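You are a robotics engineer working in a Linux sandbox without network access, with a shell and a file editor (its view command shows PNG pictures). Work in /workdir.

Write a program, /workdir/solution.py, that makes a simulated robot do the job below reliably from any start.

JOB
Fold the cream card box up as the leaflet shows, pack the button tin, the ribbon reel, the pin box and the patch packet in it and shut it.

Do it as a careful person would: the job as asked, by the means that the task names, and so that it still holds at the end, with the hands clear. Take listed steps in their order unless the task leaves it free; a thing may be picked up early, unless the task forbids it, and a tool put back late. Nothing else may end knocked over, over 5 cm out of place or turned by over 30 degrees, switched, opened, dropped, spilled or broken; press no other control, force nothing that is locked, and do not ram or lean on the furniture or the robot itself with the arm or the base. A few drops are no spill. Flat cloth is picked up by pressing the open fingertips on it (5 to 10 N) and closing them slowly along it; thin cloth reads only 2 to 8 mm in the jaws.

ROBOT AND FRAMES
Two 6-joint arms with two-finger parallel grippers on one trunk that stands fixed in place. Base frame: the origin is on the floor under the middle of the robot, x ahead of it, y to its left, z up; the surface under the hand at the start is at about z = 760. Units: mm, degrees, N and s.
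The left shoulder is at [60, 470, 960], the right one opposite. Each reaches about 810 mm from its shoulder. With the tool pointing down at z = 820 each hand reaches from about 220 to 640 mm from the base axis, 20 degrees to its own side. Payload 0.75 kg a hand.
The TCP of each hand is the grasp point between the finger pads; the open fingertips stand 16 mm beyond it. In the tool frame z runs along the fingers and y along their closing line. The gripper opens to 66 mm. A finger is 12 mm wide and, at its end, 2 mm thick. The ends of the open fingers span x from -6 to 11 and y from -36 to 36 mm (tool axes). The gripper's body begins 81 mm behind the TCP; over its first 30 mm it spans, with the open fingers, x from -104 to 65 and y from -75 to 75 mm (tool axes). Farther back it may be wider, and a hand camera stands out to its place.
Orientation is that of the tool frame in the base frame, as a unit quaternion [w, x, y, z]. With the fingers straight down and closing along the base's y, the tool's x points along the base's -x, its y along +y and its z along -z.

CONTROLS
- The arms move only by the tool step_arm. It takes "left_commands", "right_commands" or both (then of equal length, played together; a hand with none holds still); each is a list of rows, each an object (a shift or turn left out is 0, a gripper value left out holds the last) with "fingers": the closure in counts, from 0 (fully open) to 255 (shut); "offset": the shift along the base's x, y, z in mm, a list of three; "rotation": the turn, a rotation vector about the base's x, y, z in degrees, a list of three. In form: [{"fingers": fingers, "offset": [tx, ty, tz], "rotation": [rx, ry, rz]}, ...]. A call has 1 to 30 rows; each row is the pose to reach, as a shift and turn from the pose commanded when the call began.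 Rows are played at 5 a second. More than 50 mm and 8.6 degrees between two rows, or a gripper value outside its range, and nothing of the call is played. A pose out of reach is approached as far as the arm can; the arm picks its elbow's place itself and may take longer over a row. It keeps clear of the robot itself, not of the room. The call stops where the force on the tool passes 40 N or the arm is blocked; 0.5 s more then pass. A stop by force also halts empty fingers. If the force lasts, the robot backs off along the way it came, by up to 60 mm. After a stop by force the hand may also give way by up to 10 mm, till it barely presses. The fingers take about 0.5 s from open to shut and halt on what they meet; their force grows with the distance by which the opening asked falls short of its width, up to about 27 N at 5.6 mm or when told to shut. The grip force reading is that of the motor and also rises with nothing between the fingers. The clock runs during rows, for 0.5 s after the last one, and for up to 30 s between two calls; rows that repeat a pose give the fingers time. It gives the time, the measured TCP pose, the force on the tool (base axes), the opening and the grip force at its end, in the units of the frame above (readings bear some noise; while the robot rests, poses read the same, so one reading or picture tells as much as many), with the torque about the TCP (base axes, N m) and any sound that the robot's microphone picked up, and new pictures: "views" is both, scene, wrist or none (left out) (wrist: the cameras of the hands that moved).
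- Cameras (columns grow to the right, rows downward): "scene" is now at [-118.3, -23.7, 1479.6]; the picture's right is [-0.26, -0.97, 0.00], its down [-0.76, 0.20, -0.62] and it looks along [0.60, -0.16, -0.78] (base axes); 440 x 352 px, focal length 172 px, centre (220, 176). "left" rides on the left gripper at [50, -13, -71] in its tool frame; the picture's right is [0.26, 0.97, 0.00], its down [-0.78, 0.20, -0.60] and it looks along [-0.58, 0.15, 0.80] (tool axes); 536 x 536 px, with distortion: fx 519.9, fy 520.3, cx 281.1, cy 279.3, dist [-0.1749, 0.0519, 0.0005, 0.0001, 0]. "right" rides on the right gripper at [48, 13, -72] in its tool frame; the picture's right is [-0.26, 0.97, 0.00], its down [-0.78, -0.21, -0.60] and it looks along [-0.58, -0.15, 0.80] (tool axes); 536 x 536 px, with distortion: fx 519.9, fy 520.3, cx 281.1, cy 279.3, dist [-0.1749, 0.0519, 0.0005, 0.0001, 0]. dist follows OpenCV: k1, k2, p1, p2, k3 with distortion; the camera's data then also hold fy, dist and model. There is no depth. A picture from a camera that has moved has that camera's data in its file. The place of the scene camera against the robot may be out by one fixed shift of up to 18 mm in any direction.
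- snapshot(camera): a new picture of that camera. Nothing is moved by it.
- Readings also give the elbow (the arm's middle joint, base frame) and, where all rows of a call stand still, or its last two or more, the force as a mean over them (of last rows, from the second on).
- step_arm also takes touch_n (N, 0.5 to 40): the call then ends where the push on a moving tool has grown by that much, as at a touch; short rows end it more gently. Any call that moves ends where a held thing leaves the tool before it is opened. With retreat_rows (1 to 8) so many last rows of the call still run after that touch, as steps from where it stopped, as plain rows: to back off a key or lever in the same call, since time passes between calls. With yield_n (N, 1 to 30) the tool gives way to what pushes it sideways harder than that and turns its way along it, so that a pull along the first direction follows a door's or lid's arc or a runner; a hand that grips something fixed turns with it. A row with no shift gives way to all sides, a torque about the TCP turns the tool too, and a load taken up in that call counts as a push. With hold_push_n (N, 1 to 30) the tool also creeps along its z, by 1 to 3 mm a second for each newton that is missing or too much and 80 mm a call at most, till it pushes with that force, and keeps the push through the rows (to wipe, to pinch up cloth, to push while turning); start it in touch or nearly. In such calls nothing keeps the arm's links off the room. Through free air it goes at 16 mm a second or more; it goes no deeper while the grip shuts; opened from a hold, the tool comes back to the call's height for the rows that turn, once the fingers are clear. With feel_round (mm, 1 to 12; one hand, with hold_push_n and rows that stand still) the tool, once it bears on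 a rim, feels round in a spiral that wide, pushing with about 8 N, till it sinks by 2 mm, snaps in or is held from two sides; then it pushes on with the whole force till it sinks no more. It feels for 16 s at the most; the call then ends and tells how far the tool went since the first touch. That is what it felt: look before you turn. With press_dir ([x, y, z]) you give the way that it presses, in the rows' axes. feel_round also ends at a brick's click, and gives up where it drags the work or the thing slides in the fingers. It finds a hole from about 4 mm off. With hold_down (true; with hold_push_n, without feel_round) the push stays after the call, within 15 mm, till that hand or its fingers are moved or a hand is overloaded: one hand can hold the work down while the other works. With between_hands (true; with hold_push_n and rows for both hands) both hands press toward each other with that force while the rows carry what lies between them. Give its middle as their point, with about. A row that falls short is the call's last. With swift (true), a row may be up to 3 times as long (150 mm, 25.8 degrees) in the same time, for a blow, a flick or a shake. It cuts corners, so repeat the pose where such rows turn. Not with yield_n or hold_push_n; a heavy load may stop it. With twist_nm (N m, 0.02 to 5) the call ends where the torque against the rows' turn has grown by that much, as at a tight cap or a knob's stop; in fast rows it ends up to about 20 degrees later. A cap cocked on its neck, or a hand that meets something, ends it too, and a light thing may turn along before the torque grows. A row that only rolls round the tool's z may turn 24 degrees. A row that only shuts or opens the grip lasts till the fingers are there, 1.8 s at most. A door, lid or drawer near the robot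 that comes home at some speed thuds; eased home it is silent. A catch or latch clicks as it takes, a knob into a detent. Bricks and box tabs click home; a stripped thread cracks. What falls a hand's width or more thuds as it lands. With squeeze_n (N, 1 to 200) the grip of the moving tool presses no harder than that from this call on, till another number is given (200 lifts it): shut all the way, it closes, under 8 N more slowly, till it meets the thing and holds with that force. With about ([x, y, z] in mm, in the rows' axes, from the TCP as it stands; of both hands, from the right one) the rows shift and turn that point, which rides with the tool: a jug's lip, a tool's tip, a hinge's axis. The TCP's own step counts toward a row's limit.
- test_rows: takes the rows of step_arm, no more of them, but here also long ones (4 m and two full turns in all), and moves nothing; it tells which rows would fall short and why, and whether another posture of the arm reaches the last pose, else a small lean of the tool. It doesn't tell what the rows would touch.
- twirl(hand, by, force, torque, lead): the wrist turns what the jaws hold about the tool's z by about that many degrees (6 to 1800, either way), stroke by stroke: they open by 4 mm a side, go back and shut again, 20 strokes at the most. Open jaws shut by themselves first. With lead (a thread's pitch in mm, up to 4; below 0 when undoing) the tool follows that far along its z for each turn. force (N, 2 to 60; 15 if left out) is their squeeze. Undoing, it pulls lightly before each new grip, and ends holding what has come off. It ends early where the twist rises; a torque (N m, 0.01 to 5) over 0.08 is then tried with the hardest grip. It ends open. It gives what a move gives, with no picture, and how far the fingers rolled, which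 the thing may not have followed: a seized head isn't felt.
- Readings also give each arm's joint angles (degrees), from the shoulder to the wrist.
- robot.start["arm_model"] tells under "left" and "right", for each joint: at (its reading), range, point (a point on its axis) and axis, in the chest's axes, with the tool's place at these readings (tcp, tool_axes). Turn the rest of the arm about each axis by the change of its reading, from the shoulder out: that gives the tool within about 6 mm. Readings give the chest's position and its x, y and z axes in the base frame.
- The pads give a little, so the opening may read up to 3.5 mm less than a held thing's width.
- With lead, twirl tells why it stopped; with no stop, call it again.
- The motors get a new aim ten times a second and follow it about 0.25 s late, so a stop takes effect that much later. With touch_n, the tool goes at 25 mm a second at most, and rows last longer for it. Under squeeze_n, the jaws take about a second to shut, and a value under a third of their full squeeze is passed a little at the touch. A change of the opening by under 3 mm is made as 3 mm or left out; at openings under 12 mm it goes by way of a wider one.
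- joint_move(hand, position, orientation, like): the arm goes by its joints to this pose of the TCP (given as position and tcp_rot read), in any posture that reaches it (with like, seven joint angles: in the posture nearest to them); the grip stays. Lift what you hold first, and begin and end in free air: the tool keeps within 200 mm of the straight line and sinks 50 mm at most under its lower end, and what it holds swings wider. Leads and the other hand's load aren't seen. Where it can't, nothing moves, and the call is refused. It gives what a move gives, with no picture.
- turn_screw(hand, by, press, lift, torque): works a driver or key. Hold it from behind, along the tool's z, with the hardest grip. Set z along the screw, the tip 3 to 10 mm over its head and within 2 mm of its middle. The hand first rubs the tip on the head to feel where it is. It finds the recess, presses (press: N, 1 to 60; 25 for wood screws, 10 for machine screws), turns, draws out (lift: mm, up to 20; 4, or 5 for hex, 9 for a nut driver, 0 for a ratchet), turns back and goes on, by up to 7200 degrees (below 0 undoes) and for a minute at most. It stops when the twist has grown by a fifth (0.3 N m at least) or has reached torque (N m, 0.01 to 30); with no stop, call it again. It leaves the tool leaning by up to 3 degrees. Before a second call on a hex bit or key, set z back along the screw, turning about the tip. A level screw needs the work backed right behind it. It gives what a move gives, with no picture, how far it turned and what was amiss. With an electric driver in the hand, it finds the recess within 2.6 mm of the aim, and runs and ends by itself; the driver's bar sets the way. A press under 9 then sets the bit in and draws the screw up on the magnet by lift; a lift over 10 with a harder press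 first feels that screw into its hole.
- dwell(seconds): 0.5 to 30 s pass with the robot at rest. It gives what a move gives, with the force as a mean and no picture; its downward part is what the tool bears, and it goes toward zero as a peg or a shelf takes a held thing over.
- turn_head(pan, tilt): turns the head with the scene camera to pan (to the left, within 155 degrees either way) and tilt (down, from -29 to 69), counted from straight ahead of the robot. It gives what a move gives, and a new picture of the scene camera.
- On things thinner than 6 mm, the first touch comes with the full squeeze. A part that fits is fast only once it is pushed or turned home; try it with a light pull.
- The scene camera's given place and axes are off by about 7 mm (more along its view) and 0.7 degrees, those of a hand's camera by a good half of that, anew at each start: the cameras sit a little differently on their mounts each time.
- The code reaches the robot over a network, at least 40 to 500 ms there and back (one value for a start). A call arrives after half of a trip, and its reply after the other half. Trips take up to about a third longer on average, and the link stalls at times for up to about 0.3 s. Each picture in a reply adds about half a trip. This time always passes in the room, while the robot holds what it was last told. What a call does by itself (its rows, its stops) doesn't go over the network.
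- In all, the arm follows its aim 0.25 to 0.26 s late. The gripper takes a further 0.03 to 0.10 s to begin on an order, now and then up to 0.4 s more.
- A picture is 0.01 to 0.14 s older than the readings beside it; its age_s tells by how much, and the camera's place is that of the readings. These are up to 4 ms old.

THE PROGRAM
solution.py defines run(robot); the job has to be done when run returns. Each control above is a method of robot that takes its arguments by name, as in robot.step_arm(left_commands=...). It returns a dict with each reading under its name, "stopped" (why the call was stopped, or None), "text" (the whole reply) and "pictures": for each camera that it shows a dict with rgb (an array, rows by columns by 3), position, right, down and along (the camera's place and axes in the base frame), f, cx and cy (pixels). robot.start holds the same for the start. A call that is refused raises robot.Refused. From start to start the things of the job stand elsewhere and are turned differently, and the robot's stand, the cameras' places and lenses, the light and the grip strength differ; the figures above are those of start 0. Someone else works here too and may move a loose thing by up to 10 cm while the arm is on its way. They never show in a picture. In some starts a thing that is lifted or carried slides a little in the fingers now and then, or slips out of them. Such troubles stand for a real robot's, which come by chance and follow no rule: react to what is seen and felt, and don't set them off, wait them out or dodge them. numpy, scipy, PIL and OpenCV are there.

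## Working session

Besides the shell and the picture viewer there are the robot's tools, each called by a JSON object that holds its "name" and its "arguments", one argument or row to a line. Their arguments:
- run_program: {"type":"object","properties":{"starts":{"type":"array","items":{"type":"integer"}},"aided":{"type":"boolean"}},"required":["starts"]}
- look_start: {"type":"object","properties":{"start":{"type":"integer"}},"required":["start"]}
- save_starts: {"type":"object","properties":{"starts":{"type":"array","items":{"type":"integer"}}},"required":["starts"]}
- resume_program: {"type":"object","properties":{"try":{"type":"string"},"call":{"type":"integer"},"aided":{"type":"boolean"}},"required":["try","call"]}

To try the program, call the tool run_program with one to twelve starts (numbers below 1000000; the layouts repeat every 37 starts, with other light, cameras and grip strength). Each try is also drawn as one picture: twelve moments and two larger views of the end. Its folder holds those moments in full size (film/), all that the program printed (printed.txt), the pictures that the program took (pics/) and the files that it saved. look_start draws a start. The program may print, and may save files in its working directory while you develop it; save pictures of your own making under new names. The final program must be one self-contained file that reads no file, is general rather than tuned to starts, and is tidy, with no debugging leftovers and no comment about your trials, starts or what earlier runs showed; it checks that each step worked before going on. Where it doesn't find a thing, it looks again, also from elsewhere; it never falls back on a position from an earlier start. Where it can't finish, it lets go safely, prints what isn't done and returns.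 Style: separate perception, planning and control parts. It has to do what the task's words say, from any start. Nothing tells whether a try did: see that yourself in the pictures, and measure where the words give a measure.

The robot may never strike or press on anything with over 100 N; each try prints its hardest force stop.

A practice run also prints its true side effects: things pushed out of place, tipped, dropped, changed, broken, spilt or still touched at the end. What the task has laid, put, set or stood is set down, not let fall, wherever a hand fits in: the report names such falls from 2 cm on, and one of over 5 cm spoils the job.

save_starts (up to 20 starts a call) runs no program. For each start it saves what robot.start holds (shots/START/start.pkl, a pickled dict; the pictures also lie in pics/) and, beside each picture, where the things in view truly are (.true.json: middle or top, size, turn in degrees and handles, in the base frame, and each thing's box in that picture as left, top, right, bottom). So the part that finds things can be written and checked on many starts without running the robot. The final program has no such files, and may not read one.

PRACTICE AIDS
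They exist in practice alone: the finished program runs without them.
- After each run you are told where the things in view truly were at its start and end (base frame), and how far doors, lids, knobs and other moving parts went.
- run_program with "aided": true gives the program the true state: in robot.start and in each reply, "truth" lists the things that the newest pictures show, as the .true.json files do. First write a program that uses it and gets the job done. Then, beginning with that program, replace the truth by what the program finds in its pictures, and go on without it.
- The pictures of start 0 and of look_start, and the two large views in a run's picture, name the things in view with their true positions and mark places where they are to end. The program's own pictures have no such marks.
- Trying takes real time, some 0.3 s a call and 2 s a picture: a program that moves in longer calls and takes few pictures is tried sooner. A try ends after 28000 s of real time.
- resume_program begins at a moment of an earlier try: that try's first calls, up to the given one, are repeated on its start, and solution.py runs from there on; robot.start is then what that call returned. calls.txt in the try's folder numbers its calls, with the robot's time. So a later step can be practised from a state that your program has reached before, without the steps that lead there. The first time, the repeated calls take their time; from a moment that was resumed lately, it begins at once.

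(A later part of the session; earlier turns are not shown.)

{"name": "run_program", "arguments": {
  "starts": [0,2,9,12,15,17,18,19,21,24,26,33],
  "aided": true
}}

```text
start 0: the program ran to its end; ended at 2460 s after 1342 calls; force stops 5, the hardest at 45 N; side effects: none; picture: runs/104_start0/film.png
truly, at the start (base frame, mm): cream card box middle [397.0, -302.0, 761.0], turned 174.0 degrees; button tin middle [319.0, 50.0, 774.0], turned 90.0 degrees; cream card box inside top [397.0, -304.0, 763.0], turned 174.0 degrees; ribbon reel middle [405.0, 136.0, 774.0], turned 90.0 degrees; pin box middle [319.0, 136.0, 773.0], turned 90.0 degrees; patch packet middle [405.0, 50.0, 774.0], turned 90.0 degrees; wooden tray middle [362.0, 93.0, 766.0], turned 90.0 degrees; cream card box right side middle [275.0, -290.0, 761.0], turned to 0.0 degrees (shut 90.0, open 0.0); cream card box front wall middle [409.0, -186.0, 761.0], turned to -0.0 degrees (shut 90.0, open 0.0); cream card box right front ear middle [288.0, -173.0, 761.0], turned to -0.0 degrees (shut 90.0, open 0.0); cream card box wall top middle [412.0, -157.0, 761.0], turned to 0.0 degrees (shut 90.0, open 0.0); cream card box inner wall middle [415.0, -129.0, 761.0], turned to 0.0 degrees (shut 90.0, open 0.0); cream card box back wall middle [385.0, -419.0, 761.0], turned to -0.0 degrees (shut 90.0, open 0.0); cream card box left side middle [518.0, -315.0, 761.0], turned to -0.0 degrees (shut 90.0, open 0.0); cream card box right back ear middle [263.0, -406.0, 761.0], turned to 0.0 degrees (shut 90.0, open 0.0); cream card box left front ear middle [530.0, -198.0, 761.0], turned to -0.0 degrees (shut 90.0, open 0.0)
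truly, at the end (base frame, mm): cream card box middle [385.0, -218.0, 761.0], turned 175.0 degrees; blue shorts middle [319.0, 391.0, 791.0], its own corners (two of the hem, then the upper outer ends) [[270.0, 407.0, 761.0], [312.0, 291.0, 761.0], [353.0, 340.0, 761.0], [350.0, 385.0, 761.0]], the middle of its top edge [412.0, 421.0, 765.0], 26% lying open; red t-shirt middle [536.0, 400.0, 792.0], its own corners (two of the hem, then the upper outer ends) [[457.0, 396.0, 761.0], [529.0, 404.0, 761.0], [585.0, 302.0, 761.0], [481.0, 477.0, 761.0]], the middle of its top edge [620.0, 378.0, 765.0], 20% lying open; cream card box back wall middle [377.0, -310.0, 787.0], turned to 87.6 degrees (shut 90.0, open 0.0); cream card box right back ear middle [309.0, -299.0, 787.0], turned to 89.4 degrees (shut 90.0, open 0.0); wooden tray middle [362.0, 93.0, 766.0], turned 90.0 degrees; cream card box lid middle [385.0, -225.0, 812.0], turned to 92.5 degrees (shut 90.0, open 0.0); cream card box right lid wing middle [296.0, -213.0, 793.0], turned to 97.7 degrees (shut 90.0, open 0.0); cream card box right side middle [289.0, -209.0, 787.0], turned to 89.7 degrees (shut 90.0, open 0.0); cream card box left lid wing middle [474.0, -230.0, 793.0], turned to 98.9 degrees (shut 90.0, open 0.0); cream card box left side middle [482.0, -227.0, 787.0], turned to 89.3 degrees (shut 90.0, open 0.0); leaflet middle [688.0, -341.0, 893.0], turned -86.0 degrees
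truly, parts that move: cream card box right side turns from 90 (shut) to 0 (open) degrees: 0 at the start, 0 to 141.6 on the way, 89.7 at the end; cream card box front wall turns from 90 (shut) to 0 (open) degrees: -0 at the start, -0.1 to 99.1 on the way, 89.6 at the end; cream card box right front ear turns from 90 (shut) to 0 (open) degrees: -0 at the start, -14.3 to 148.1 on the way, 89.6 at the end; cream card box wall top turns from 90 (shut) to 0 (open) degrees: 0 at the start, -0.5 to 80.7 on the way, 79 at the end; cream card box inner wall turns from 90 (shut) to 0 (open) degrees: 0 at the start, 0 to 155 on the way, 100.1 at the end; cream card box back wall turns from 90 (shut) to 0 (open) degrees: -0 at the start, -3.1 to 90.5 on the way, 87.6 at the end; cream card box left side turns from 90 (shut) to 0 (open) degrees: -0 at the start, -0 to 142.3 on the way, 89.3 at the end; cream card box right back ear turns from 90 (shut) to 0 (open) degrees: 0 at the start, -14.3 to 168 on the way, 89.4 at the end

start 2: the program ran to its end; ended at 2806 s after 1375 calls; force stops 1, the hardest at 40 N; side effects: none; picture: runs/104_start2/film.png
truly, at the start (base frame, mm): cream card box middle [455.0, -252.0, 761.0], turned -178.0 degrees; button tin middle [461.0, 165.0, 774.0], turned -92.0 degrees; cream card box inside top [455.0, -253.0, 763.0], turned -178.0 degrees; ribbon reel middle [372.0, 82.0, 774.0], turned -92.0 degrees; pin box middle [458.0, 79.0, 773.0], turned -92.0 degrees; patch packet middle [375.0, 168.0, 774.0], turned -92.0 degrees; wooden tray middle [417.0, 123.0, 766.0], turned -92.0 degrees; cream card box right front ear middle [329.0, -138.0, 761.0], turned to -0.0 degrees (shut 90.0, open 0.0); cream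 card box inner wall middle [449.0, -77.0, 761.0], turned to 0.0 degrees (shut 90.0, open 0.0); cream card box right side middle [333.0, -256.0, 761.0], turned to 0.0 degrees (shut 90.0, open 0.0); cream card box wall top middle [450.0, -106.0, 761.0], turned to 0.0 degrees (shut 90.0, open 0.0); cream card box front wall middle [451.0, -135.0, 761.0], turned to -0.0 degrees (shut 90.0, open 0.0); blue shorts middle [369.0, 441.0, 791.0], its own corners (two of the hem, then the upper outer ends) [[320.0, 457.0, 761.0], [362.0, 341.0, 761.0], [403.0, 390.0, 761.0], [400.0, 435.0, 761.0]], the middle of its top edge [462.0, 471.0, 765.0], 26% lying open; cream card box right back ear middle [337.0, -372.0, 761.0], turned to 0.0 degrees (shut 90.0, open 0.0); cream card box left front ear middle [573.0, -130.0, 761.0], turned to -0.0 degrees (shut 90.0, open 0.0); cream card box back wall middle [459.0, -369.0, 761.0], turned to -0.0 degrees (shut 90.0, open 0.0)
truly, at the end (base frame, mm): cream card box middle [413.0, -195.0, 761.0], turned 177.0 degrees; blue shorts middle [369.0, 441.0, 791.0], its own corners (two of the hem, then the upper outer ends) [[320.0, 457.0, 761.0], [362.0, 341.0, 761.0], [403.0, 390.0, 761.0], [400.0, 435.0, 761.0]], the middle of its top edge [462.0, 471.0, 765.0], 26% lying open; cream card box right back ear middle [339.0, -280.0, 787.0], turned to 89.5 degrees (shut 90.0, open 0.0); cream card box back wall middle [407.0, -288.0, 787.0], turned to 87.5 degrees (shut 90.0, open 0.0); wooden tray middle [417.0, 123.0, 766.0], turned -92.0 degrees; red t-shirt middle [586.0, 450.0, 792.0], its own corners (two of the hem, then the upper outer ends) [[507.0, 446.0, 761.0], [579.0, 454.0, 761.0], [635.0, 352.0, 761.0], [531.0, 527.0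, 761.0]], the middle of its top edge [670.0, 428.0, 765.0], 20% lying open; cream card box lid middle [412.0, -203.0, 813.0], turned to 92.1 degrees (shut 90.0, open 0.0); cream card box right lid wing middle [324.0, -194.0, 793.0], turned to 99.7 degrees (shut 90.0, open 0.0); cream card box right side middle [316.0, -190.0, 787.0], turned to 89.2 degrees (shut 90.0, open 0.0); wrist strap middle [576.0, -730.0, 762.0]; cream card box left lid wing middle [500.0, -204.0, 794.0], turned to 101.3 degrees (shut 90.0, open 0.0); cream card box left side middle [509.0, -201.0, 787.0], turned to 89.3 degrees (shut 90.0, open 0.0)
truly, parts that move: cream card box right front ear turns from 90 (shut) to 0 (open) degrees: -0 at the start, -7.2 to 150.5 on the way, 89.6 at the end; cream card box inner wall turns from 90 (shut) to 0 (open) degrees: 0 at the start, 0 to 155 on the way, 98.1 at the end; cream card box right side turns from 90 (shut) to 0 (open) degrees: 0 at the start, 0 to 138.1 on the way, 89.2 at the end; cream card box wall top turns from 90 (shut) to 0 (open) degrees: 0 at the start, -0.2 to 82.7 on the way, 81 at the end; cream card box front wall turns from 90 (shut) to 0 (open) degrees: -0 at the start, -0.1 to 90.6 on the way, 89.5 at the end; cream card box right back ear turns from 90 (shut) to 0 (open) degrees: 0 at the start, -7.2 to 167.4 on the way, 89.5 at the end; cream card box left front ear turns from 90 (shut) to 0 (open) degrees: -0 at the start, -20.2 to 142.5 on the way, 89.6 at the end; cream card box back wall turns from 90 (shut) to 0 (open) degrees: -0 at the start, -2.2 to 90.5 on the way, 87.5 at the end

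start 9: the program ran to its end; ended at 2086 s after 1150 calls; force stops 1, the hardest at 40 N; side effects: none; picture: runs/104_start9/film.png
truly, at the start (base frame, mm): cream card box middle [495.0, -400.0, 761.0], turned 180.0 degrees; button tin middle [394.0, -34.0, 774.0], turned 101.0 degrees; cream card box inside top [495.0, -402.0, 763.0], turned 180.0 degrees; ribbon reel middle [462.0, 67.0, 774.0], turned 101.0 degrees; pin box middle [378.0, 50.0, 773.0], turned 101.0 degrees; patch packet middle [479.0, -18.0, 774.0], turned 101.0 degrees; wooden tray middle [428.0, 16.0, 766.0], turned 101.0 degrees; cream card box right side middle [373.0, -400.0, 761.0], turned to 0.0 degrees (shut 90.0, open 0.0); cream card box inner wall middle [495.0, -226.0, 761.0], turned to 0.0 degrees (shut 90.0, open 0.0); cream card box right back ear middle [373.0, -517.0, 761.0], turned to 0.0 degrees (shut 90.0, open 0.0); cream card box right front ear middle [373.0, -283.0, 761.0], turned to -0.0 degrees (shut 90.0, open 0.0); cream card box wall top middle [495.0, -254.0, 761.0], turned to 0.0 degrees (shut 90.0, open 0.0); cream card box back wall middle [495.0, -518.0, 761.0], turned to -0.0 degrees (shut 90.0, open 0.0); blue shorts middle [419.0, 291.0, 791.0], its own corners (two of the hem, then the upper outer ends) [[370.0, 307.0, 761.0], [412.0, 191.0, 761.0], [453.0, 240.0, 761.0], [450.0, 285.0, 761.0]], the middle of its top edge [512.0, 321.0, 765.0], 26% lying open; cream card box front wall middle [495.0, -283.0, 761.0], turned to -0.0 degrees (shut 90.0, open 0.0); cream card box right lid wing middle [383.0, -633.0, 761.0], turned to 0.0 degrees (shut 90.0, open 0.0)
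truly, at the end (base frame, mm): cream card box middle [419.0, -221.0, 761.0], turned 174.0 degrees; blue shorts middle [419.0, 291.0, 791.0], its own corners (two of the hem, then the upper outer ends) [[370.0, 307.0, 761.0], [412.0, 191.0, 761.0], [453.0, 240.0, 761.0], [450.0, 285.0, 761.0]], the middle of its top edge [512.0, 321.0, 765.0], 26% lying open; cream card box back wall middle [409.0, -313.0, 787.0], turned to 87.5 degrees (shut 90.0, open 0.0); red t-shirt middle [636.0, 300.0, 792.0], its own corners (two of the hem, then the upper outer ends) [[557.0, 296.0, 761.0], [629.0, 304.0, 761.0], [685.0, 202.0, 761.0], [581.0, 377.0, 761.0]], the middle of its top edge [720.0, 278.0, 765.0], 20% lying open; cream card box lid middle [418.0, -228.0, 813.0], turned to 92.2 degrees (shut 90.0, open 0.0); cream card box right side middle [323.0, -211.0, 787.0], turned to 89.9 degrees (shut 90.0, open 0.0); cream card box left lid wing middle [508.0, -234.0, 793.0], turned to 96.9 degrees (shut 90.0, open 0.0); cream card box left side middle [516.0, -231.0, 787.0], turned to 89.2 degrees (shut 90.0, open 0.0); wooden tray middle [421.0, 3.0, 766.0], turned 107.0 degrees
truly, parts that move: cream card box right side turns from 90 (shut) to 0 (open) degrees: 0 at the start, 0 to 145.7 on the way, 89.9 at the end; cream card box inner wall turns from 90 (shut) to 0 (open) degrees: 0 at the start, 0 to 155 on the way, 98.6 at the end; cream card box right back ear turns from 90 (shut) to 0 (open) degrees: 0 at the start, -25.9 to 167.9 on the way, 89.5 at the end; cream card box right front ear turns from 90 (shut) to 0 (open) degrees: -0 at the start, -25.9 to 151.6 on the way, 89.6 at the end; cream card box wall top turns from 90 (shut) to 0 (open) degrees: 0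 at the start, 0 to 82.4 on the way, 80.5 at the end; cream card box back wall turns from 90 (shut) to 0 (open) degrees: -0 at the start, -0.8 to 90.5 on the way, 87.5 at the end; cream card box front wall turns from 90 (shut) to 0 (open) degrees: -0 at the start, -0.1 to 92.2 on the way, 89.5 at the end; cream card box right lid wing turns from 90 (shut) to 0 (open) degrees: 0 at the start, -0.1 to 172 on the way, 97.7 at the end

start 12: the program ran to its end; ended at 2338 s after 1301 calls; force stops 3, the hardest at 43 N; side effects: none; picture: runs/104_start12/film.png
truly, at the start (base frame, mm): cream card box middle [510.0, -403.0, 761.0], turned -179.0 degrees; button tin middle [482.0, -32.0, 774.0], turned 145.0 degrees; cream card box inside top [510.0, -404.0, 763.0], turned -179.0 degrees; ribbon reel middle [461.0, 87.0, 774.0], turned 145.0 degrees; pin box middle [412.0, 17.0, 773.0], turned 145.0 degrees; patch packet middle [531.0, 38.0, 774.0], turned 145.0 degrees; cream card box right front ear middle [386.0, -286.0, 761.0], turned to -0.0 degrees (shut 90.0, open 0.0); cream card box right side middle [388.0, -404.0, 761.0], turned to 0.0 degrees (shut 90.0, open 0.0); wooden tray middle [472.0, 28.0, 766.0], turned 145.0 degrees; cream card box front wall middle [508.0, -285.0, 761.0], turned to -0.0 degrees (shut 90.0, open 0.0); cream card box wall top middle [508.0, -256.0, 761.0], turned to 0.0 degrees (shut 90.0, open 0.0); cream card box inner wall middle [508.0, -228.0, 761.0], turned to 0.0 degrees (shut 90.0, open 0.0); cream card box right back ear middle [389.0, -521.0, 761.0], turned to 0.0 degrees (shut 90.0, open 0.0); blue shorts middle [419.0, 291.0, 791.0], its own corners (two of the hem, then the upper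 outer ends) [[370.0, 307.0, 761.0], [412.0, 191.0, 761.0], [453.0, 240.0, 761.0], [450.0, 285.0, 761.0]], the middle of its top edge [512.0, 321.0, 765.0], 26% lying open; cream card box back wall middle [511.0, -520.0, 761.0], turned to -0.0 degrees (shut 90.0, open 0.0); cream card box left front ear middle [630.0, -284.0, 761.0], turned to -0.0 degrees (shut 90.0, open 0.0)
truly, at the end (base frame, mm): cream card box middle [414.0, -213.0, 761.0], turned 174.0 degrees; button tin middle [377.0, -247.0, 773.0], turned 23.0 degrees; cream card box inside top [413.0, -214.0, 763.0], turned 174.0 degrees; ribbon reel middle [383.0, -184.0, 773.0], turned -69.0 degrees; pin box middle [443.0, -253.0, 772.0], turned 173.0 degrees; patch packet middle [454.0, -187.0, 773.0], turned -6.0 degrees; cream card box lid flap middle [402.0, -316.0, 980.0], turned to 69.8 degrees (shut 90.0, open 0.0); cream card box lid middle [400.0, -336.0, 887.0], turned to 41.1 degrees (shut 90.0, open 0.0); cream card box right lid wing middle [313.0, -306.0, 890.0], turned to 98.5 degrees (shut 90.0, open 0.0); blue shorts middle [419.0, 291.0, 791.0], its own corners (two of the hem, then the upper outer ends) [[370.0, 307.0, 761.0], [412.0, 191.0, 761.0], [453.0, 240.0, 761.0], [450.0, 285.0, 761.0]], the middle of its top edge [512.0, 321.0, 765.0], 26% lying open; cream card box left lid wing middle [491.0, -326.0, 890.0], turned to 98.0 degrees (shut 90.0, open 0.0); cream card box back wall middle [401.0, -320.0, 781.0], turned to 49.3 degrees (shut 90.0, open 0.0); cream card box right back ear middle [336.0, -291.0, 788.0], turned to 92.0 degrees (shut 90.0, open 0.0); cream card box left back ear middle [472.0, -307.0, 787.0], turned to 90.9 degrees (shut 90.0, open 0.0); red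 t-shirt middle [636.0, 300.0, 792.0], its own corners (two of the hem, then the upper outer ends) [[557.0, 296.0, 761.0], [629.0, 304.0, 761.0], [685.0, 202.0, 761.0], [581.0, 377.0, 761.0]], the middle of its top edge [720.0, 278.0, 765.0], 20% lying open; cream card box right side middle [317.0, -202.0, 787.0], turned to 88.9 degrees (shut 90.0, open 0.0)
truly, parts that move: cream card box right front ear turns from 90 (shut) to 0 (open) degrees: -0 at the start, -9.3 to 149 on the way, 89.6 at the end; cream card box right side turns from 90 (shut) to 0 (open) degrees: 0 at the start, 0 to 139.1 on the way, 88.9 at the end; cream card box front wall turns from 90 (shut) to 0 (open) degrees: -0 at the start, -0.1 to 93.9 on the way, 89.5 at the end; cream card box wall top turns from 90 (shut) to 0 (open) degrees: 0 at the start, -0.3 to 85.9 on the way, 84.4 at the end; cream card box inner wall turns from 90 (shut) to 0 (open) degrees: 0 at the start, 0 to 154 on the way, 94.7 at the end; cream card box right back ear turns from 90 (shut) to 0 (open) degrees: 0 at the start, -9.3 to 166.5 on the way, 92 at the end; cream card box back wall turns from 90 (shut) to 0 (open) degrees: -0 at the start, -1.9 to 90.6 on the way, 49.3 at the end; cream card box left front ear turns from 90 (shut) to 0 (open) degrees: -0 at the start, -18.1 to 142 on the way, 89.6 at the end
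FAIL the box is not seen as it should be

start 15: the program ran to its end; ended at 2786 s after 1250 calls; force stops 2, the hardest at 46 N; side effects: none; picture: runs/104_start15/film.png
truly, at the start (base frame, mm): cream card box middle [423.0, -255.0, 761.0], turned -177.0 degrees; button tin middle [434.0, 39.0, 774.0], turned -172.0 degrees; cream card box inside top [423.0, -257.0, 763.0], turned -177.0 degrees; ribbon reel middle [336.0, 112.0, 774.0], turned -172.0 degrees; pin box middle [349.0, 27.0, 773.0], turned -172.0 degrees; patch packet middle [421.0, 124.0, 774.0], turned -172.0 degrees; wooden tray middle [385.0, 75.0, 766.0], turned -172.0 degrees; cream card box right side middle [301.0, -262.0, 761.0], turned to 0.0 degrees (shut 90.0, open 0.0); cream card box inner wall middle [413.0, -81.0, 761.0], turned to 0.0 degrees (shut 90.0, open 0.0); cream card box right front ear middle [294.0, -145.0, 761.0], turned to 0.0 degrees (shut 90.0, open 0.0); cream card box front wall middle [416.0, -138.0, 761.0], turned to -0.0 degrees (shut 90.0, open 0.0); cream card box wall top middle [414.0, -109.0, 761.0], turned to -0.0 degrees (shut 90.0, open 0.0); cream card box right back ear middle [308.0, -379.0, 761.0], turned to 0.0 degrees (shut 90.0, open 0.0); cream card box back wall middle [430.0, -372.0, 761.0], turned to -0.0 degrees (shut 90.0, open 0.0); cream card box left side middle [545.0, -248.0, 761.0], turned to -0.0 degrees (shut 90.0, open 0.0); cream card box left front ear middle [538.0, -130.0, 761.0], turned to -0.0 degrees (shut 90.0, open 0.0)
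truly, at the end (base frame, mm): cream card box middle [390.0, -208.0, 761.0], turned 174.0 degrees; blue shorts middle [369.0, 441.0, 791.0], its own corners (two of the hem, then the upper outer ends) [[320.0, 457.0, 761.0], [362.0, 341.0, 761.0], [403.0, 390.0, 761.0], [400.0, 435.0, 761.0]], the middle of its top edge [462.0, 471.0, 765.0], 26% lying open; cream card box back wall middle [381.0, -300.0, 787.0], turned to 87.5 degrees (shut 90.0, open 0.0); red t-shirt middle [586.0, 450.0, 792.0], its own corners (two of the hem, then the upper outer ends) [[507.0, 446.0, 761.0], [579.0, 454.0, 761.0], [635.0, 352.0, 761.0], [531.0, 527.0, 761.0]], the middle of its top edge [670.0, 428.0, 765.0], 20% lying open; wooden tray middle [385.0, 75.0, 766.0], turned -172.0 degrees; cream card box lid middle [389.0, -215.0, 813.0], turned to 92.1 degrees (shut 90.0, open 0.0); cream card box right lid wing middle [302.0, -203.0, 793.0], turned to 100.3 degrees (shut 90.0, open 0.0); cream card box right side middle [294.0, -198.0, 787.0], turned to 90.2 degrees (shut 90.0, open 0.0); cream card box left lid wing middle [477.0, -220.0, 793.0], turned to 101.2 degrees (shut 90.0, open 0.0); wrist strap middle [576.0, -730.0, 762.0]; cream card box left side middle [486.0, -217.0, 787.0], turned to 91.1 degrees (shut 90.0, open 0.0)
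truly, parts that move: cream card box right side turns from 90 (shut) to 0 (open) degrees: 0 at the start, 0 to 161.2 on the way, 90.2 at the end; cream card box inner wall turns from 90 (shut) to 0 (open) degrees: 0 at the start, 0 to 149.1 on the way, 99 at the end; cream card box right front ear turns from 90 (shut) to 0 (open) degrees: 0 at the start, -78.9 to 146.2 on the way, 89.6 at the end; cream card box front wall turns from 90 (shut) to 0 (open) degrees: -0 at the start, -1.1 to 90.6 on the way, 89.5 at the end; cream card box wall top turns from 90 (shut) to 0 (open) degrees: -0 at the start, -2.5 to 80.7 on the way, 80.1 at the end; cream card box right back ear turns from 90 (shut) to 0 (open) degrees: 0 at the start, -78.9 to 172 on the way, 89.5 at the end; cream card box back wall turns from 90 (shut) to 0 (open) degrees: -0 at the start, -1.5 to 90.5 on the way, 87.5 at the end; cream card box left side turns from 90 (shut) to 0 (open) degrees: -0 at the start, -0 to 161.4 on the way, 91.1 at the end

start 17: the program ran to its end; ended at 2395 s after 1263 calls; force stops 1, the hardest at 40 N; side effects: none; picture: runs/104_start17/film.png
truly, at the start (base frame, mm): cream card box middle [392.0, -303.0, 761.0], turned 174.0 degrees; button tin middle [342.0, 37.0, 774.0], turned 95.0 degrees; cream card box inside top [392.0, -305.0, 763.0], turned 174.0 degrees; ribbon reel middle [420.0, 130.0, 774.0], turned 95.0 degrees; pin box middle [334.0, 123.0, 773.0], turned 95.0 degrees; patch packet middle [427.0, 44.0, 774.0], turned 95.0 degrees; wooden tray middle [381.0, 83.0, 766.0], turned 95.0 degrees; cream card box inner wall middle [410.0, -130.0, 761.0], turned to 0.0 degrees (shut 90.0, open 0.0); cream card box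 wall top middle [407.0, -158.0, 761.0], turned to 0.0 degrees (shut 90.0, open 0.0); cream card box right front ear middle [283.0, -174.0, 761.0], turned to -0.0 degrees (shut 90.0, open 0.0); cream card box front wall middle [404.0, -187.0, 761.0], turned to -0.0 degrees (shut 90.0, open 0.0); cream card box right side middle [271.0, -291.0, 761.0], turned to 0.0 degrees (shut 90.0, open 0.0); handwritten list middle [644.0, 127.0, 760.0], its own corners [[517.0, 141.0, 760.0], [588.0, 12.0, 760.0], [772.0, 112.0, 760.0], [701.0, 242.0, 760.0]], 100% lying open; blue shorts middle [319.0, 391.0, 791.0], its own corners (two of the hem, then the upper outer ends) [[270.0, 407.0, 761.0], [312.0, 291.0, 761.0], [353.0, 340.0, 761.0], [350.0, 385.0, 761.0]], the middle of its top edge [412.0, 421.0, 765.0], 26% lying open; cream card box left front ear middle [525.0, -198.0, 761.0], turned to -0.0 degrees (shut 90.0, open 0.0); cream card box right back ear middle [260.0, -408.0, 761.0], turned to 0.0 degrees (shut 90.0, open 0.0)
truly, at the end (base frame, mm): cream card box middle [389.0, -210.0, 761.0], turned 174.0 degrees; blue shorts middle [319.0, 391.0, 791.0], its own corners (two of the hem, then the upper outer ends) [[270.0, 407.0, 761.0], [312.0, 291.0, 761.0], [353.0, 340.0, 761.0], [350.0, 385.0, 761.0]], the middle of its top edge [412.0, 421.0, 765.0], 26% lying open; red t-shirt middle [536.0, 400.0, 792.0], its own corners (two of the hem, then the upper outer ends) [[457.0, 396.0, 761.0], [529.0, 404.0, 761.0], [585.0, 302.0, 761.0], [481.0, 477.0, 761.0]], the middle of its top edge [620.0, 378.0, 765.0], 20% lying open; cream card box back wall middle [379.0, -302.0, 787.0], turned to 87.6 degrees (shut 90.0, open 0.0); wooden tray middle [381.0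, 83.0, 766.0], turned 95.0 degrees; cream card box lid middle [388.0, -217.0, 813.0], turned to 92.3 degrees (shut 90.0, open 0.0); cream card box right side middle [293.0, -200.0, 787.0], turned to 90.2 degrees (shut 90.0, open 0.0); cream card box left lid wing middle [477.0, -223.0, 793.0], turned to 99.8 degrees (shut 90.0, open 0.0); cream card box left side middle [485.0, -220.0, 787.0], turned to 89.2 degrees (shut 90.0, open 0.0); leaflet middle [685.0, -330.0, 893.0], turned -96.0 degrees
truly, parts that move: cream card box inner wall turns from 90 (shut) to 0 (open) degrees: 0 at the start, 0 to 153.4 on the way, 92.9 at the end; cream card box wall top turns from 90 (shut) to 0 (open) degrees: 0 at the start, -0.3 to 87.9 on the way, 86.3 at the end; cream card box right front ear turns from 90 (shut) to 0 (open) degrees: -0 at the start, -72.5 to 146.4 on the way, 89.6 at the end; cream card box front wall turns from 90 (shut) to 0 (open) degrees: -0 at the start, -0 to 92 on the way, 89.4 at the end; cream card box right side turns from 90 (shut) to 0 (open) degrees: 0 at the start, 0 to 159.2 on the way, 90.2 at the end; cream card box left front ear turns from 90 (shut) to 0 (open) degrees: -0 at the start, -6.1 to 143.7 on the way, 89.6 at the end; cream card box right back ear turns from 90 (shut) to 0 (open) degrees: 0 at the start, -72.5 to 167.5 on the way, 89.5 at the end; cream card box back wall turns from 90 (shut) to 0 (open) degrees: -0 at the start, -2.5 to 90.5 on the way, 87.6 at the end

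start 18: the program ran to its end; ended at 2553 s after 1285 calls; force stops 0; side effects: none; picture: runs/104_start18/film.png
truly, at the start (base frame, mm): cream card box middle [416.0, -153.0, 761.0], turned -159.0 degrees; button tin middle [375.0, 130.0, 774.0], turned 102.0 degrees; cream card box inside top [417.0, -154.0, 763.0], turned -159.0 degrees; ribbon reel middle [441.0, 232.0, 774.0], turned 102.0 degrees; pin box middle [357.0, 214.0, 773.0], turned 102.0 degrees; patch packet middle [459.0, 148.0, 774.0], turned 102.0 degrees; cream card box front wall middle [374.0, -43.0, 761.0], turned to -0.0 degrees (shut 90.0, open 0.0); cream card box wall top middle [364.0, -17.0, 761.0], turned to 0.0 degrees (shut 90.0, open 0.0); cream card box inner wall middle [353.0, 10.0, 761.0], turned to 0.0 degrees (shut 90.0, open 0.0); cream card box right front ear middle [260.0, -87.0, 761.0], turned to -0.0 degrees (shut 90.0, open 0.0); cream card box right side middle [302.0, -197.0, 761.0], turned to 0.0 degrees (shut 90.0, open 0.0); cream card box left front ear middle [488.0, 1.0, 761.0], turned to -0.0 degrees (shut 90.0, open 0.0); wooden tray middle [408.0, 181.0, 766.0], turned 102.0 degrees; cream card box left side middle [530.0, -109.0, 761.0], turned to -0.0 degrees (shut 90.0, open 0.0); cream card box back wall middle [459.0, -262.0, 761.0], turned to -0.0 degrees (shut 90.0, open 0.0); cream card box right back ear middle [345.0, -306.0, 761.0], turned to 0.0 degrees (shut 90.0, open 0.0)
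truly, at the end (base frame, mm): cream card box middle [390.0, -219.0, 761.0], turned 173.0 degrees; wooden tray middle [409.0, 180.0, 766.0], turned 102.0 degrees; blue shorts middle [369.0, 541.0, 791.0], its own corners (two of the hem, then the upper outer ends) [[320.0, 557.0, 761.0], [362.0, 442.0, 761.0], [403.0, 490.0, 761.0], [400.0, 535.0, 761.0]], the middle of its top edge [462.0, 571.0, 765.0], 26% lying open; cream card box back wall middle [378.0, -311.0, 787.0], turned to 87.5 degrees (shut 90.0, open 0.0); wrist strap middle [576.0, -630.0, 762.0]; cream card box lid middle [389.0, -226.0, 813.0], turned to 92.1 degrees (shut 90.0, open 0.0); cream card box right lid wing middle [301.0, -212.0, 793.0], turned to 98.1 degrees (shut 90.0, open 0.0); red t-shirt middle [586.0, 551.0, 792.0], its own corners (two of the hem, then the upper outer ends) [[507.0, 546.0, 761.0], [579.0, 555.0, 761.0], [635.0, 452.0, 761.0], [531.0, 627.0, 761.0]], the middle of its top edge [670.0, 528.0, 765.0], 20% lying open; cream card box left lid wing middle [477.0, -233.0, 793.0], turned to 100.8 degrees (shut 90.0, open 0.0); cream card box right side middle [294.0, -207.0, 787.0], turned to 89.9 degrees (shut 90.0, open 0.0); cream card box left side middle [485.0, -231.0, 787.0], turned to 91.0 degrees (shut 90.0, open 0.0); handwritten list middle [694.0, 277.0, 760.0], its own corners [[567.0, 292.0, 760.0], [638.0, 162.0, 760.0], [822.0, 263.0, 760.0], [751.0, 392.0, 760.0]], 100% lying open
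truly, parts that move: cream card box front wall turns from 90 (shut) to 0 (open) degrees: -0 at the start, -0.2 to 91.1 on the way, 89.5 at the end; cream card box wall top turns from 90 (shut) to 0 (open) degrees: 0 at the start, -0.8 to 84.3 on the way, 82.5 at the end; cream card box inner wall turns from 90 (shut) to 0 (open) degrees: 0 at the start, 0 to 154.8 on the way, 96.7 at the end; cream card box right front ear turns from 90 (shut) to 0 (open) degrees: -0 at the start, -66.6 to 147.5 on the way, 89.6 at the end; cream card box right side turns from 90 (shut) to 0 (open) degrees: 0 at the start, 0 to 158.4 on the way, 89.9 at the end; cream card box left front ear turns from 90 (shut) to 0 (open) degrees: -0 at the start, -19.8 to 141.7 on the way, 89.6 at the end; cream card box left side turns from 90 (shut) to 0 (open) degrees: -0 at the start, -0 to 143.6 on the way, 91 at the end; cream card box back wall turns from 90 (shut) to 0 (open) degrees: -0 at the start, -1.1 to 90.6 on the way, 87.5 at the end

start 19: the program ran to its end; ended at 2243 s after 1201 calls; force stops 2, the hardest at 42 N; side effects: none; picture: runs/104_start19/film.png
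truly, at the start (base frame, mm): cream card box middle [395.0, -300.0, 761.0], turned 180.0 degrees; button tin middle [425.0, 136.0, 774.0], turned -106.0 degrees; cream card box inside top [395.0, -302.0, 763.0], turned 180.0 degrees; ribbon reel middle [319.0, 77.0, 774.0], turned -106.0 degrees; pin box middle [402.0, 53.0, 773.0], turned -106.0 degrees; patch packet middle [342.0, 160.0, 774.0], turned -106.0 degrees; cream card box left side middle [517.0, -300.0, 761.0], turned to -0.0 degrees (shut 90.0, open 0.0); cream card box front wall middle [395.0, -183.0, 761.0], turned to -0.0 degrees (shut 90.0, open 0.0); cream card box back wall middle [395.0, -418.0, 761.0], turned to -0.0 degrees (shut 90.0, open 0.0); cream card box left front ear middle [517.0, -183.0, 761.0], turned to -0.0 degrees (shut 90.0, open 0.0); cream card box wall top middle [395.0, -154.0, 761.0], turned to 0.0 degrees (shut 90.0, open 0.0); cream card box left back ear middle [517.0, -417.0, 761.0], turned to 0.0 degrees (shut 90.0, open 0.0); cream card box right side middle [273.0, -300.0, 761.0], turned to 0.0 degrees (shut 90.0, open 0.0); leaflet middle [673.0, -370.0, 893.0], turned -97.0 degrees; cream card box inner wall middle [395.0, -126.0, 761.0], turned to 0.0 degrees (shut 90.0, open 0.0); wooden tray middle [372.0, 107.0, 766.0], turned -106.0 degrees
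truly, at the end (base frame, mm): cream card box middle [378.0, -207.0, 761.0], turned 177.0 degrees; blue shorts middle [319.0, 391.0, 791.0], its own corners (two of the hem, then the upper outer ends) [[270.0, 407.0, 761.0], [312.0, 291.0, 761.0], [353.0, 340.0, 761.0], [350.0, 385.0, 761.0]], the middle of its top edge [412.0, 421.0, 765.0], 26% lying open; red t-shirt middle [536.0, 400.0, 792.0], its own corners (two of the hem, then the upper outer ends) [[457.0, 396.0, 761.0], [529.0, 404.0, 761.0], [585.0, 302.0, 761.0], [481.0, 477.0, 761.0]], the middle of its top edge [620.0, 378.0, 765.0], 20% lying open; cream card box back wall middle [373.0, -299.0, 787.0], turned to 87.6 degrees (shut 90.0, open 0.0); wooden tray middle [372.0, 107.0, 766.0], turned -106.0 degrees; cream card box lid middle [378.0, -214.0, 813.0], turned to 92.2 degrees (shut 90.0, open 0.0); cream card box right lid wing middle [289.0, -205.0, 793.0], turned to 97.8 degrees (shut 90.0, open 0.0); cream card box right side middle [281.0, -201.0, 787.0], turned to 89.2 degrees (shut 90.0, open 0.0); leaflet middle [673.0, -370.0, 893.0], turned -97.0 degrees; cream card box left lid wing middle [467.0, -216.0, 793.0], turned to 97.4 degrees (shut 90.0, open 0.0); cream card box left side middle [474.0, -213.0, 787.0], turned to 91.1 degrees (shut 90.0, open 0.0)
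truly, parts that move: cream card box left side turns from 90 (shut) to 0 (open) degrees: -0 at the start, -0 to 138.5 on the way, 91.1 at the end; cream card box front wall turns from 90 (shut) to 0 (open) degrees: -0 at the start, -0.1 to 90.5 on the way, 89.5 at the end; cream card box back wall turns from 90 (shut) to 0 (open) degrees: -0 at the start, -3 to 90.5 on the way, 87.6 at the end; cream card box left front ear turns from 90 (shut) to 0 (open) degrees: -0 at the start, -8.2 to 140.3 on the way, 89.6 at the end; cream card box wall top turns from 90 (shut) to 0 (open) degrees: 0 at the start, -0.2 to 83.7 on the way, 82.1 at the end; cream card box left back ear turns from 90 (shut) to 0 (open) degrees: 0 at the start, -8.2 to 167.7 on the way, 89.5 at the end; cream card box right side turns from 90 (shut) to 0 (open) degrees: 0 at the start, 0 to 148.3 on the way, 89.2 at the end; cream card box inner wall turns from 90 (shut) to 0 (open) degrees: 0 at the start, 0 to 154.8 on the way, 97.1 at the end

start 21: the program ran to its end; ended at 2730 s after 1238 calls; force stops 0; side effects: none; picture: runs/104_start21/film.png
truly, at the start (base frame, mm): cream card box middle [445.0, -350.0, 761.0], turned 180.0 degrees; button tin middle [398.0, 31.0, 774.0], turned 96.0 degrees; cream card box inside top [445.0, -352.0, 763.0], turned 180.0 degrees; ribbon reel middle [475.0, 126.0, 774.0], turned 96.0 degrees; pin box middle [390.0, 117.0, 773.0], turned 96.0 degrees; patch packet middle [484.0, 40.0, 774.0], turned 96.0 degrees; wooden tray middle [437.0, 78.0, 766.0], turned 96.0 degrees; cream card box front wall middle [445.0, -233.0, 761.0], turned to -0.0 degrees (shut 90.0, open 0.0); cream card box wall top middle [445.0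, -204.0, 761.0], turned to 0.0 degrees (shut 90.0, open 0.0); cream card box inner wall middle [445.0, -176.0, 761.0], turned to 0.0 degrees (shut 90.0, open 0.0); cream card box right front ear middle [323.0, -233.0, 761.0], turned to -0.0 degrees (shut 90.0, open 0.0); cream card box right side middle [323.0, -350.0, 761.0], turned to 0.0 degrees (shut 90.0, open 0.0); cream card box left front ear middle [567.0, -233.0, 761.0], turned to -0.0 degrees (shut 90.0, open 0.0); cream card box left side middle [567.0, -350.0, 761.0], turned to -0.0 degrees (shut 90.0, open 0.0); cream card box back wall middle [445.0, -468.0, 761.0], turned to -0.0 degrees (shut 90.0, open 0.0); cream card box right back ear middle [323.0, -467.0, 761.0], turned to 0.0 degrees (shut 90.0, open 0.0)
truly, at the end (base frame, mm): cream card box middle [405.0, -192.0, 761.0], turned 178.0 degrees; blue shorts middle [369.0, 341.0, 791.0], its own corners (two of the hem, then the upper outer ends) [[320.0, 357.0, 761.0], [362.0, 242.0, 761.0], [403.0, 290.0, 761.0], [400.0, 335.0, 761.0]], the middle of its top edge [462.0, 371.0, 765.0], 26% lying open; cream card box back wall middle [401.0, -285.0, 787.0], turned to 87.6 degrees (shut 90.0, open 0.0); red t-shirt middle [586.0, 351.0, 792.0], its own corners (two of the hem, then the upper outer ends) [[507.0, 346.0, 761.0], [579.0, 355.0, 761.0], [635.0, 252.0, 761.0], [531.0, 427.0, 761.0]], the middle of its top edge [670.0, 328.0, 765.0], 20% lying open; cream card box lid middle [405.0, -199.0, 813.0], turned to 92.4 degrees (shut 90.0, open 0.0); wooden tray middle [436.0, 79.0, 766.0], turned 96.0 degrees; cream card box right side middle [308.0, -188.0, 787.0], turned to 89.2 degrees (shut 90.0, open 0.0); cream card box left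 lid wing middle [493.0, -199.0, 793.0], turned to 99.9 degrees (shut 90.0, open 0.0); cream card box left side middle [502.0, -196.0, 787.0], turned to 89.2 degrees (shut 90.0, open 0.0)
truly, parts that move: cream card box front wall turns from 90 (shut) to 0 (open) degrees: -0 at the start, -0.1 to 90.5 on the way, 89.4 at the end; cream card box wall top turns from 90 (shut) to 0 (open) degrees: 0 at the start, -0.3 to 88.4 on the way, 86.6 at the end; cream card box inner wall turns from 90 (shut) to 0 (open) degrees: 0 at the start, 0 to 154.9 on the way, 92.6 at the end; cream card box right front ear turns from 90 (shut) to 0 (open) degrees: -0 at the start, -12.7 to 146.8 on the way, 89.6 at the end; cream card box right side turns from 90 (shut) to 0 (open) degrees: 0 at the start, 0 to 140.5 on the way, 89.2 at the end; cream card box left front ear turns from 90 (shut) to 0 (open) degrees: -0 at the start, -15.3 to 142.6 on the way, 89.6 at the end; cream card box left side turns from 90 (shut) to 0 (open) degrees: -0 at the start, -0 to 141.6 on the way, 89.2 at the end; cream card box back wall turns from 90 (shut) to 0 (open) degrees: -0 at the start, -1.8 to 90.6 on the way, 87.6 at the end

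start 24: the program ran to its end; ended at 2642 s after 1345 calls; force stops 0; side effects: none; picture: runs/104_start24/film.png
truly, at the start (base frame, mm): cream card box middle [434.0, -304.0, 761.0], turned -178.0 degrees; button tin middle [385.0, 181.0, 774.0], turned -4.0 degrees; cream card box inside top [434.0, -306.0, 763.0], turned -178.0 degrees; ribbon reel middle [465.0, 90.0, 774.0], turned -4.0 degrees; pin box middle [471.0, 176.0, 773.0], turned -4.0 degrees; patch packet middle [379.0, 95.0, 774.0], turned -4.0 degrees; wooden tray middle [425.0, 136.0, 766.0], turned -4.0 degrees; cream card box right front ear middle [308.0, -191.0, 761.0], turned to 0.0 degrees (shut 90.0, open 0.0); cream card box wall top middle [429.0, -158.0, 761.0], turned to -0.0 degrees (shut 90.0, open 0.0); cream card box front wall middle [430.0, -187.0, 761.0], turned to -0.0 degrees (shut 90.0, open 0.0); cream card box inner wall middle [428.0, -130.0, 761.0], turned to 0.0 degrees (shut 90.0, open 0.0); cream card box right side middle [312.0, -308.0, 761.0], turned to 0.0 degrees (shut 90.0, open 0.0); blue shorts middle [419.0, 391.0, 791.0], its own corners (two of the hem, then the upper outer ends) [[370.0, 407.0, 761.0], [412.0, 291.0, 761.0], [453.0, 340.0, 761.0], [450.0, 385.0, 761.0]], the middle of its top edge [512.0, 421.0, 765.0], 26% lying open; cream card box left front ear middle [552.0, -182.0, 761.0], turned to -0.0 degrees (shut 90.0, open 0.0); cream card box right back ear middle [316.0, -425.0, 761.0], turned to 0.0 degrees (shut 90.0, open 0.0); cream card box left side middle [556.0, -300.0, 761.0], turned to 0.0 degrees (shut 90.0, open 0.0)
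truly, at the end (base frame, mm): cream card box middle [394.0, -218.0, 761.0], turned 174.0 degrees; blue shorts middle [419.0, 391.0, 791.0], its own corners (two of the hem, then the upper outer ends) [[370.0, 407.0, 761.0], [412.0, 291.0, 761.0], [453.0, 340.0, 761.0], [450.0, 385.0, 761.0]], the middle of its top edge [512.0, 421.0, 765.0], 26% lying open; cream card box back wall middle [384.0, -310.0, 787.0], turned to 87.7 degrees (shut 90.0, open 0.0); wooden tray middle [425.0, 136.0, 766.0], turned -4.0 degrees; red t-shirt middle [636.0, 400.0, 792.0], its own corners (two of the hem, then the upper outer ends) [[557.0, 396.0, 761.0], [629.0, 404.0, 761.0], [685.0, 302.0, 761.0], [581.0, 477.0, 761.0]], the middle of its top edge [720.0, 378.0, 765.0], 20% lying open; cream card box lid middle [393.0, -225.0, 810.0], turned to 93.8 degrees (shut 90.0, open 0.0); cream card box left lid wing middle [482.0, -231.0, 791.0], turned to 99.3 degrees (shut 90.0, open 0.0); cream card box right side middle [298.0, -208.0, 787.0], turned to 90.0 degrees (shut 90.0, open 0.0); cream card box left side middle [490.0, -228.0, 787.0], turned to 89.7 degrees (shut 90.0, open 0.0)
truly, parts that move: cream card box right front ear turns from 90 (shut) to 0 (open) degrees: 0 at the start, -63.2 to 149.4 on the way, 89.6 at the end; cream card box wall top turns from 90 (shut) to 0 (open) degrees: -0 at the start, -1.3 to 86.6 on the way, 84.9 at the end; cream card box front wall turns from 90 (shut) to 0 (open) degrees: -0 at the start, -0.1 to 90.5 on the way, 89.5 at the end; cream card box inner wall turns from 90 (shut) to 0 (open) degrees: 0 at the start, 0 to 152.4 on the way, 94.2 at the end; cream card box right side turns from 90 (shut) to 0 (open) degrees: 0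 at the start, 0 to 156.3 on the way, 90 at the end; cream card box left front ear turns from 90 (shut) to 0 (open) degrees: -0 at the start, -9.4 to 144.9 on the way, 89.6 at the end; cream card box right back ear turns from 90 (shut) to 0 (open) degrees: 0 at the start, -63.1 to 167.6 on the way, 89.5 at the end; cream card box left side turns from 90 (shut) to 0 (open) degrees: 0 at the start, 0 to 138.9 on the way, 89.7 at the end

start 26: the program ran to its end; ended at 2246 s after 1131 calls; force stops 1, the hardest at 40 N; side effects: none; picture: runs/104_start26/film.png
truly, at the start (base frame, mm): cream card box middle [434.0, -355.0, 761.0], turned -173.0 degrees; button tin middle [349.0, 14.0, 774.0], turned 27.0 degrees; cream card box inside top [435.0, -356.0, 763.0], turned -173.0 degrees; ribbon reel middle [465.0, -23.0, 774.0], turned 27.0 degrees; pin box middle [426.0, 53.0, 773.0], turned 27.0 degrees; patch packet middle [389.0, -62.0, 774.0], turned 27.0 degrees; wooden tray middle [407.0, -4.0, 766.0], turned 27.0 degrees; cream card box back wall middle [449.0, -471.0, 761.0], turned to -0.0 degrees (shut 90.0, open 0.0); cream card box right back ear middle [328.0, -486.0, 761.0], turned to 0.0 degrees (shut 90.0, open 0.0); cream card box right side middle [313.0, -370.0, 761.0], turned to 0.0 degrees (shut 90.0, open 0.0); cream card box lid middle [463.0, -582.0, 761.0], turned to 0.0 degrees (shut 90.0, open 0.0); cream card box right lid wing middle [353.0, -599.0, 761.0], turned to 0.0 degrees (shut 90.0, open 0.0); cream card box left back ear middle [570.0, -455.0, 761.0], turned to 0.0 degrees (shut 90.0, open 0.0); cream card box left side middle [556.0, -339.0, 761.0], turned to -0.0 degrees (shut 90.0, open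 0.0); cream card box front wall middle [420.0, -238.0, 761.0], turned to -0.0 degrees (shut 90.0, open 0.0); cream card box right front ear middle [299.0, -253.0, 761.0], turned to -0.0 degrees (shut 90.0, open 0.0)
truly, at the end (base frame, mm): cream card box middle [389.0, -221.0, 761.0], turned 175.0 degrees; button tin middle [421.0, -265.0, 773.0], turned -102.0 degrees; cream card box inside top [389.0, -223.0, 763.0], turned 175.0 degrees; ribbon reel middle [358.0, -191.0, 773.0], turned -94.0 degrees; pin box middle [424.0, -194.0, 772.0], turned 175.0 degrees; patch packet middle [350.0, -258.0, 773.0], turned 86.0 degrees; cream card box lid flap middle [379.0, -348.0, 987.0], turned to 49.2 degrees (shut 90.0, open 0.0); cream card box lid middle [378.0, -355.0, 886.0], turned to 36.4 degrees (shut 90.0, open 0.0); cream card box right lid wing middle [291.0, -328.0, 891.0], turned to 98.6 degrees (shut 90.0, open 0.0); blue shorts middle [369.0, 341.0, 791.0], its own corners (two of the hem, then the upper outer ends) [[320.0, 357.0, 761.0], [362.0, 241.0, 761.0], [403.0, 290.0, 761.0], [400.0, 335.0, 761.0]], the middle of its top edge [462.0, 371.0, 765.0], 26% lying open; cream card box left lid wing middle [468.0, -343.0, 891.0], turned to 99.2 degrees (shut 90.0, open 0.0); cream card box back wall middle [380.0, -329.0, 781.0], turned to 48.1 degrees (shut 90.0, open 0.0); cream card box right back ear middle [314.0, -303.0, 787.0], turned to 90.6 degrees (shut 90.0, open 0.0); cream card box left back ear middle [450.0, -313.0, 787.0], turned to 92.8 degrees (shut 90.0, open 0.0); red t-shirt middle [586.0, 350.0, 792.0], its own corners (two of the hem, then the upper outer ends) [[507.0, 346.0, 761.0], [579.0, 354.0, 761.0], [635.0, 252.0, 761.0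], [531.0, 427.0, 761.0]], the middle of its top edge [670.0, 328.0, 765.0], 20% lying open; cream card box right side middle [293.0, -213.0, 787.0], turned to 90.3 degrees (shut 90.0, open 0.0)
truly, parts that move: cream card box back wall turns from 90 (shut) to 0 (open) degrees: -0 at the start, -0.4 to 90.5 on the way, 48.1 at the end; cream card box right back ear turns from 90 (shut) to 0 (open) degrees: 0 at the start, -29.1 to 166.6 on the way, 90.6 at the end; cream card box right side turns from 90 (shut) to 0 (open) degrees: 0 at the start, 0 to 148.3 on the way, 90.3 at the end; cream card box lid turns from 90 (shut) to 0 (open) degrees: 0 at the start, -0.7 to 67.8 on the way, 36.4 at the end; cream card box right lid wing turns from 90 (shut) to 0 (open) degrees: 0 at the start, 0 to 172 on the way, 98.6 at the end; cream card box left back ear turns from 90 (shut) to 0 (open) degrees: 0 at the start, -5.6 to 169.8 on the way, 92.8 at the end; cream card box left side turns from 90 (shut) to 0 (open) degrees: -0 at the start, -0 to 137.9 on the way, 89.7 at the end; cream card box front wall turns from 90 (shut) to 0 (open) degrees: -0 at the start, -0.1 to 91.5 on the way, 89.5 at the end
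FAIL the box is not seen as it should be

start 33: the program ran to its end; ended at 406 s after 192 calls; force stops 1, the hardest at 40 N; side effects: none; picture: runs/104_start33/film.png
truly, at the start (base frame, mm): cream card box middle [445.0, -350.0, 761.0], turned 180.0 degrees; button tin middle [471.0, 16.0, 774.0], turned -154.0 degrees; cream card box inside top [445.0, -352.0, 763.0], turned 180.0 degrees; ribbon reel middle [357.0, 56.0, 774.0], turned -154.0 degrees; pin box middle [394.0, -21.0, 773.0], turned -154.0 degrees; patch packet middle [434.0, 94.0, 774.0], turned -154.0 degrees; cream card box right side middle [323.0, -350.0, 761.0], turned to 0.0 degrees (shut 90.0, open 0.0); cream card box right front ear middle [323.0, -233.0, 761.0], turned to -0.0 degrees (shut 90.0, open 0.0); cream card box front wall middle [445.0, -233.0, 761.0], turned to -0.0 degrees (shut 90.0, open 0.0); cream card box wall top middle [445.0, -204.0, 761.0], turned to 0.0 degrees (shut 90.0, open 0.0); cream card box inner wall middle [445.0, -176.0, 761.0], turned to 0.0 degrees (shut 90.0, open 0.0); cream card box right back ear middle [323.0, -467.0, 761.0], turned to 0.0 degrees (shut 90.0, open 0.0); cream card box back wall middle [445.0, -468.0, 761.0], turned to -0.0 degrees (shut 90.0, open 0.0); wooden tray middle [414.0, 36.0, 766.0], turned -154.0 degrees; cream card box left side middle [567.0, -350.0, 761.0], turned to -0.0 degrees (shut 90.0, open 0.0); cream card box left front ear middle [567.0, -233.0, 761.0], turned to -0.0 degrees (shut 90.0, open 0.0)
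truly, at the end (base frame, mm): cream card box middle [403.0, -317.0, 762.0], turned 179.0 degrees; button tin middle [471.0, 16.0, 774.0], turned -154.0 degrees; cream card box inside top [403.0, -319.0, 763.0], turned 179.0 degrees; ribbon reel middle [357.0, 56.0, 774.0], turned -154.0 degrees; pin box middle [394.0, -21.0, 773.0], turned -154.0 degrees; patch packet middle [434.0, 94.0, 774.0], turned -154.0 degrees; blue shorts middle [369.0, 341.0, 791.0], its own corners (two of the hem, then the upper outer ends) [[320.0, 357.0, 761.0], [362.0, 241.0, 761.0], [403.0, 290.0, 761.0], [400.0, 335.0, 761.0]], the middle of its top edge [462.0, 371.0, 765.0], 26% lying open; cream card box right back ear middle [297.0, -432.0, 786.0], turned to -1.2 degrees (shut 90.0, open 0.0); cream card box right lid wing middle [287.0, -548.0, 762.0], turned to 0.0 degrees (shut 90.0, open 0.0); cream card box lid middle [399.0, -546.0, 761.0], turned to 0.1 degrees (shut 90.0, open 0.0); cream card box back wall middle [401.0, -435.0, 762.0], turned to -0.1 degrees (shut 90.0, open 0.0); cream card box lid flap middle [397.0, -654.0, 762.0], turned to 0.0 degrees (shut 90.0, open 0.0); cream card box left lid wing middle [511.0, -552.0, 762.0], turned to 0.1 degrees (shut 90.0, open 0.0); cream card box right side middle [300.0, -315.0, 786.0], turned to 76.0 degrees (shut 90.0, open 0.0); red t-shirt middle [586.0, 350.0, 792.0], its own corners (two of the hem, then the upper outer ends) [[507.0, 346.0, 761.0], [579.0, 354.0, 761.0], [635.0, 252.0, 761.0], [531.0, 427.0, 761.0]], the middle of its top edge [670.0, 328.0, 765.0], 20% lying open; cream card box left back ear middle [523.0, -436.0, 762.0], turned to 0.3 degrees (shut 90.0, open 0.0)
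truly, parts that move: cream card box right side turns from 90 (shut) to 0 (open) degrees: 0 at the start, 0 to 135.9 on the way, 76 at the end; cream card box right front ear turns from 90 (shut) to 0 (open) degrees: -0 at the start, -2.7 to -0 on the way, -1.2 at the end; cream card box front wall turns from 90 (shut) to 0 (open) degrees: -0 at the start, -0 to 0.5 on the way, 0 at the end; cream card box wall top turns from 90 (shut) to 0 (open) degrees: 0 at the start, 0 to 0 on the way, -0 at the end; cream card box inner wall turns from 90 (shut) to 0 (open) degrees: 0 at the start, 0 to 0 on the way, -0 at the end; cream card box right back ear turns from 90 (shut) to 0 (open) degrees: 0 at the start, -2.7 to 0 on the way, -1.2 at the end; cream card box back wall turns from 90 (shut) to 0 (open) degrees: -0 at the start, -0.2 to 0.1 on the way, -0.1 at the end; cream card box left side turns from 90 (shut) to 0 (open) degrees: -0 at the start, -0 to 0.3 on the way, 0.3 at the end
FAIL the left hand's camera does not make out the blank
```

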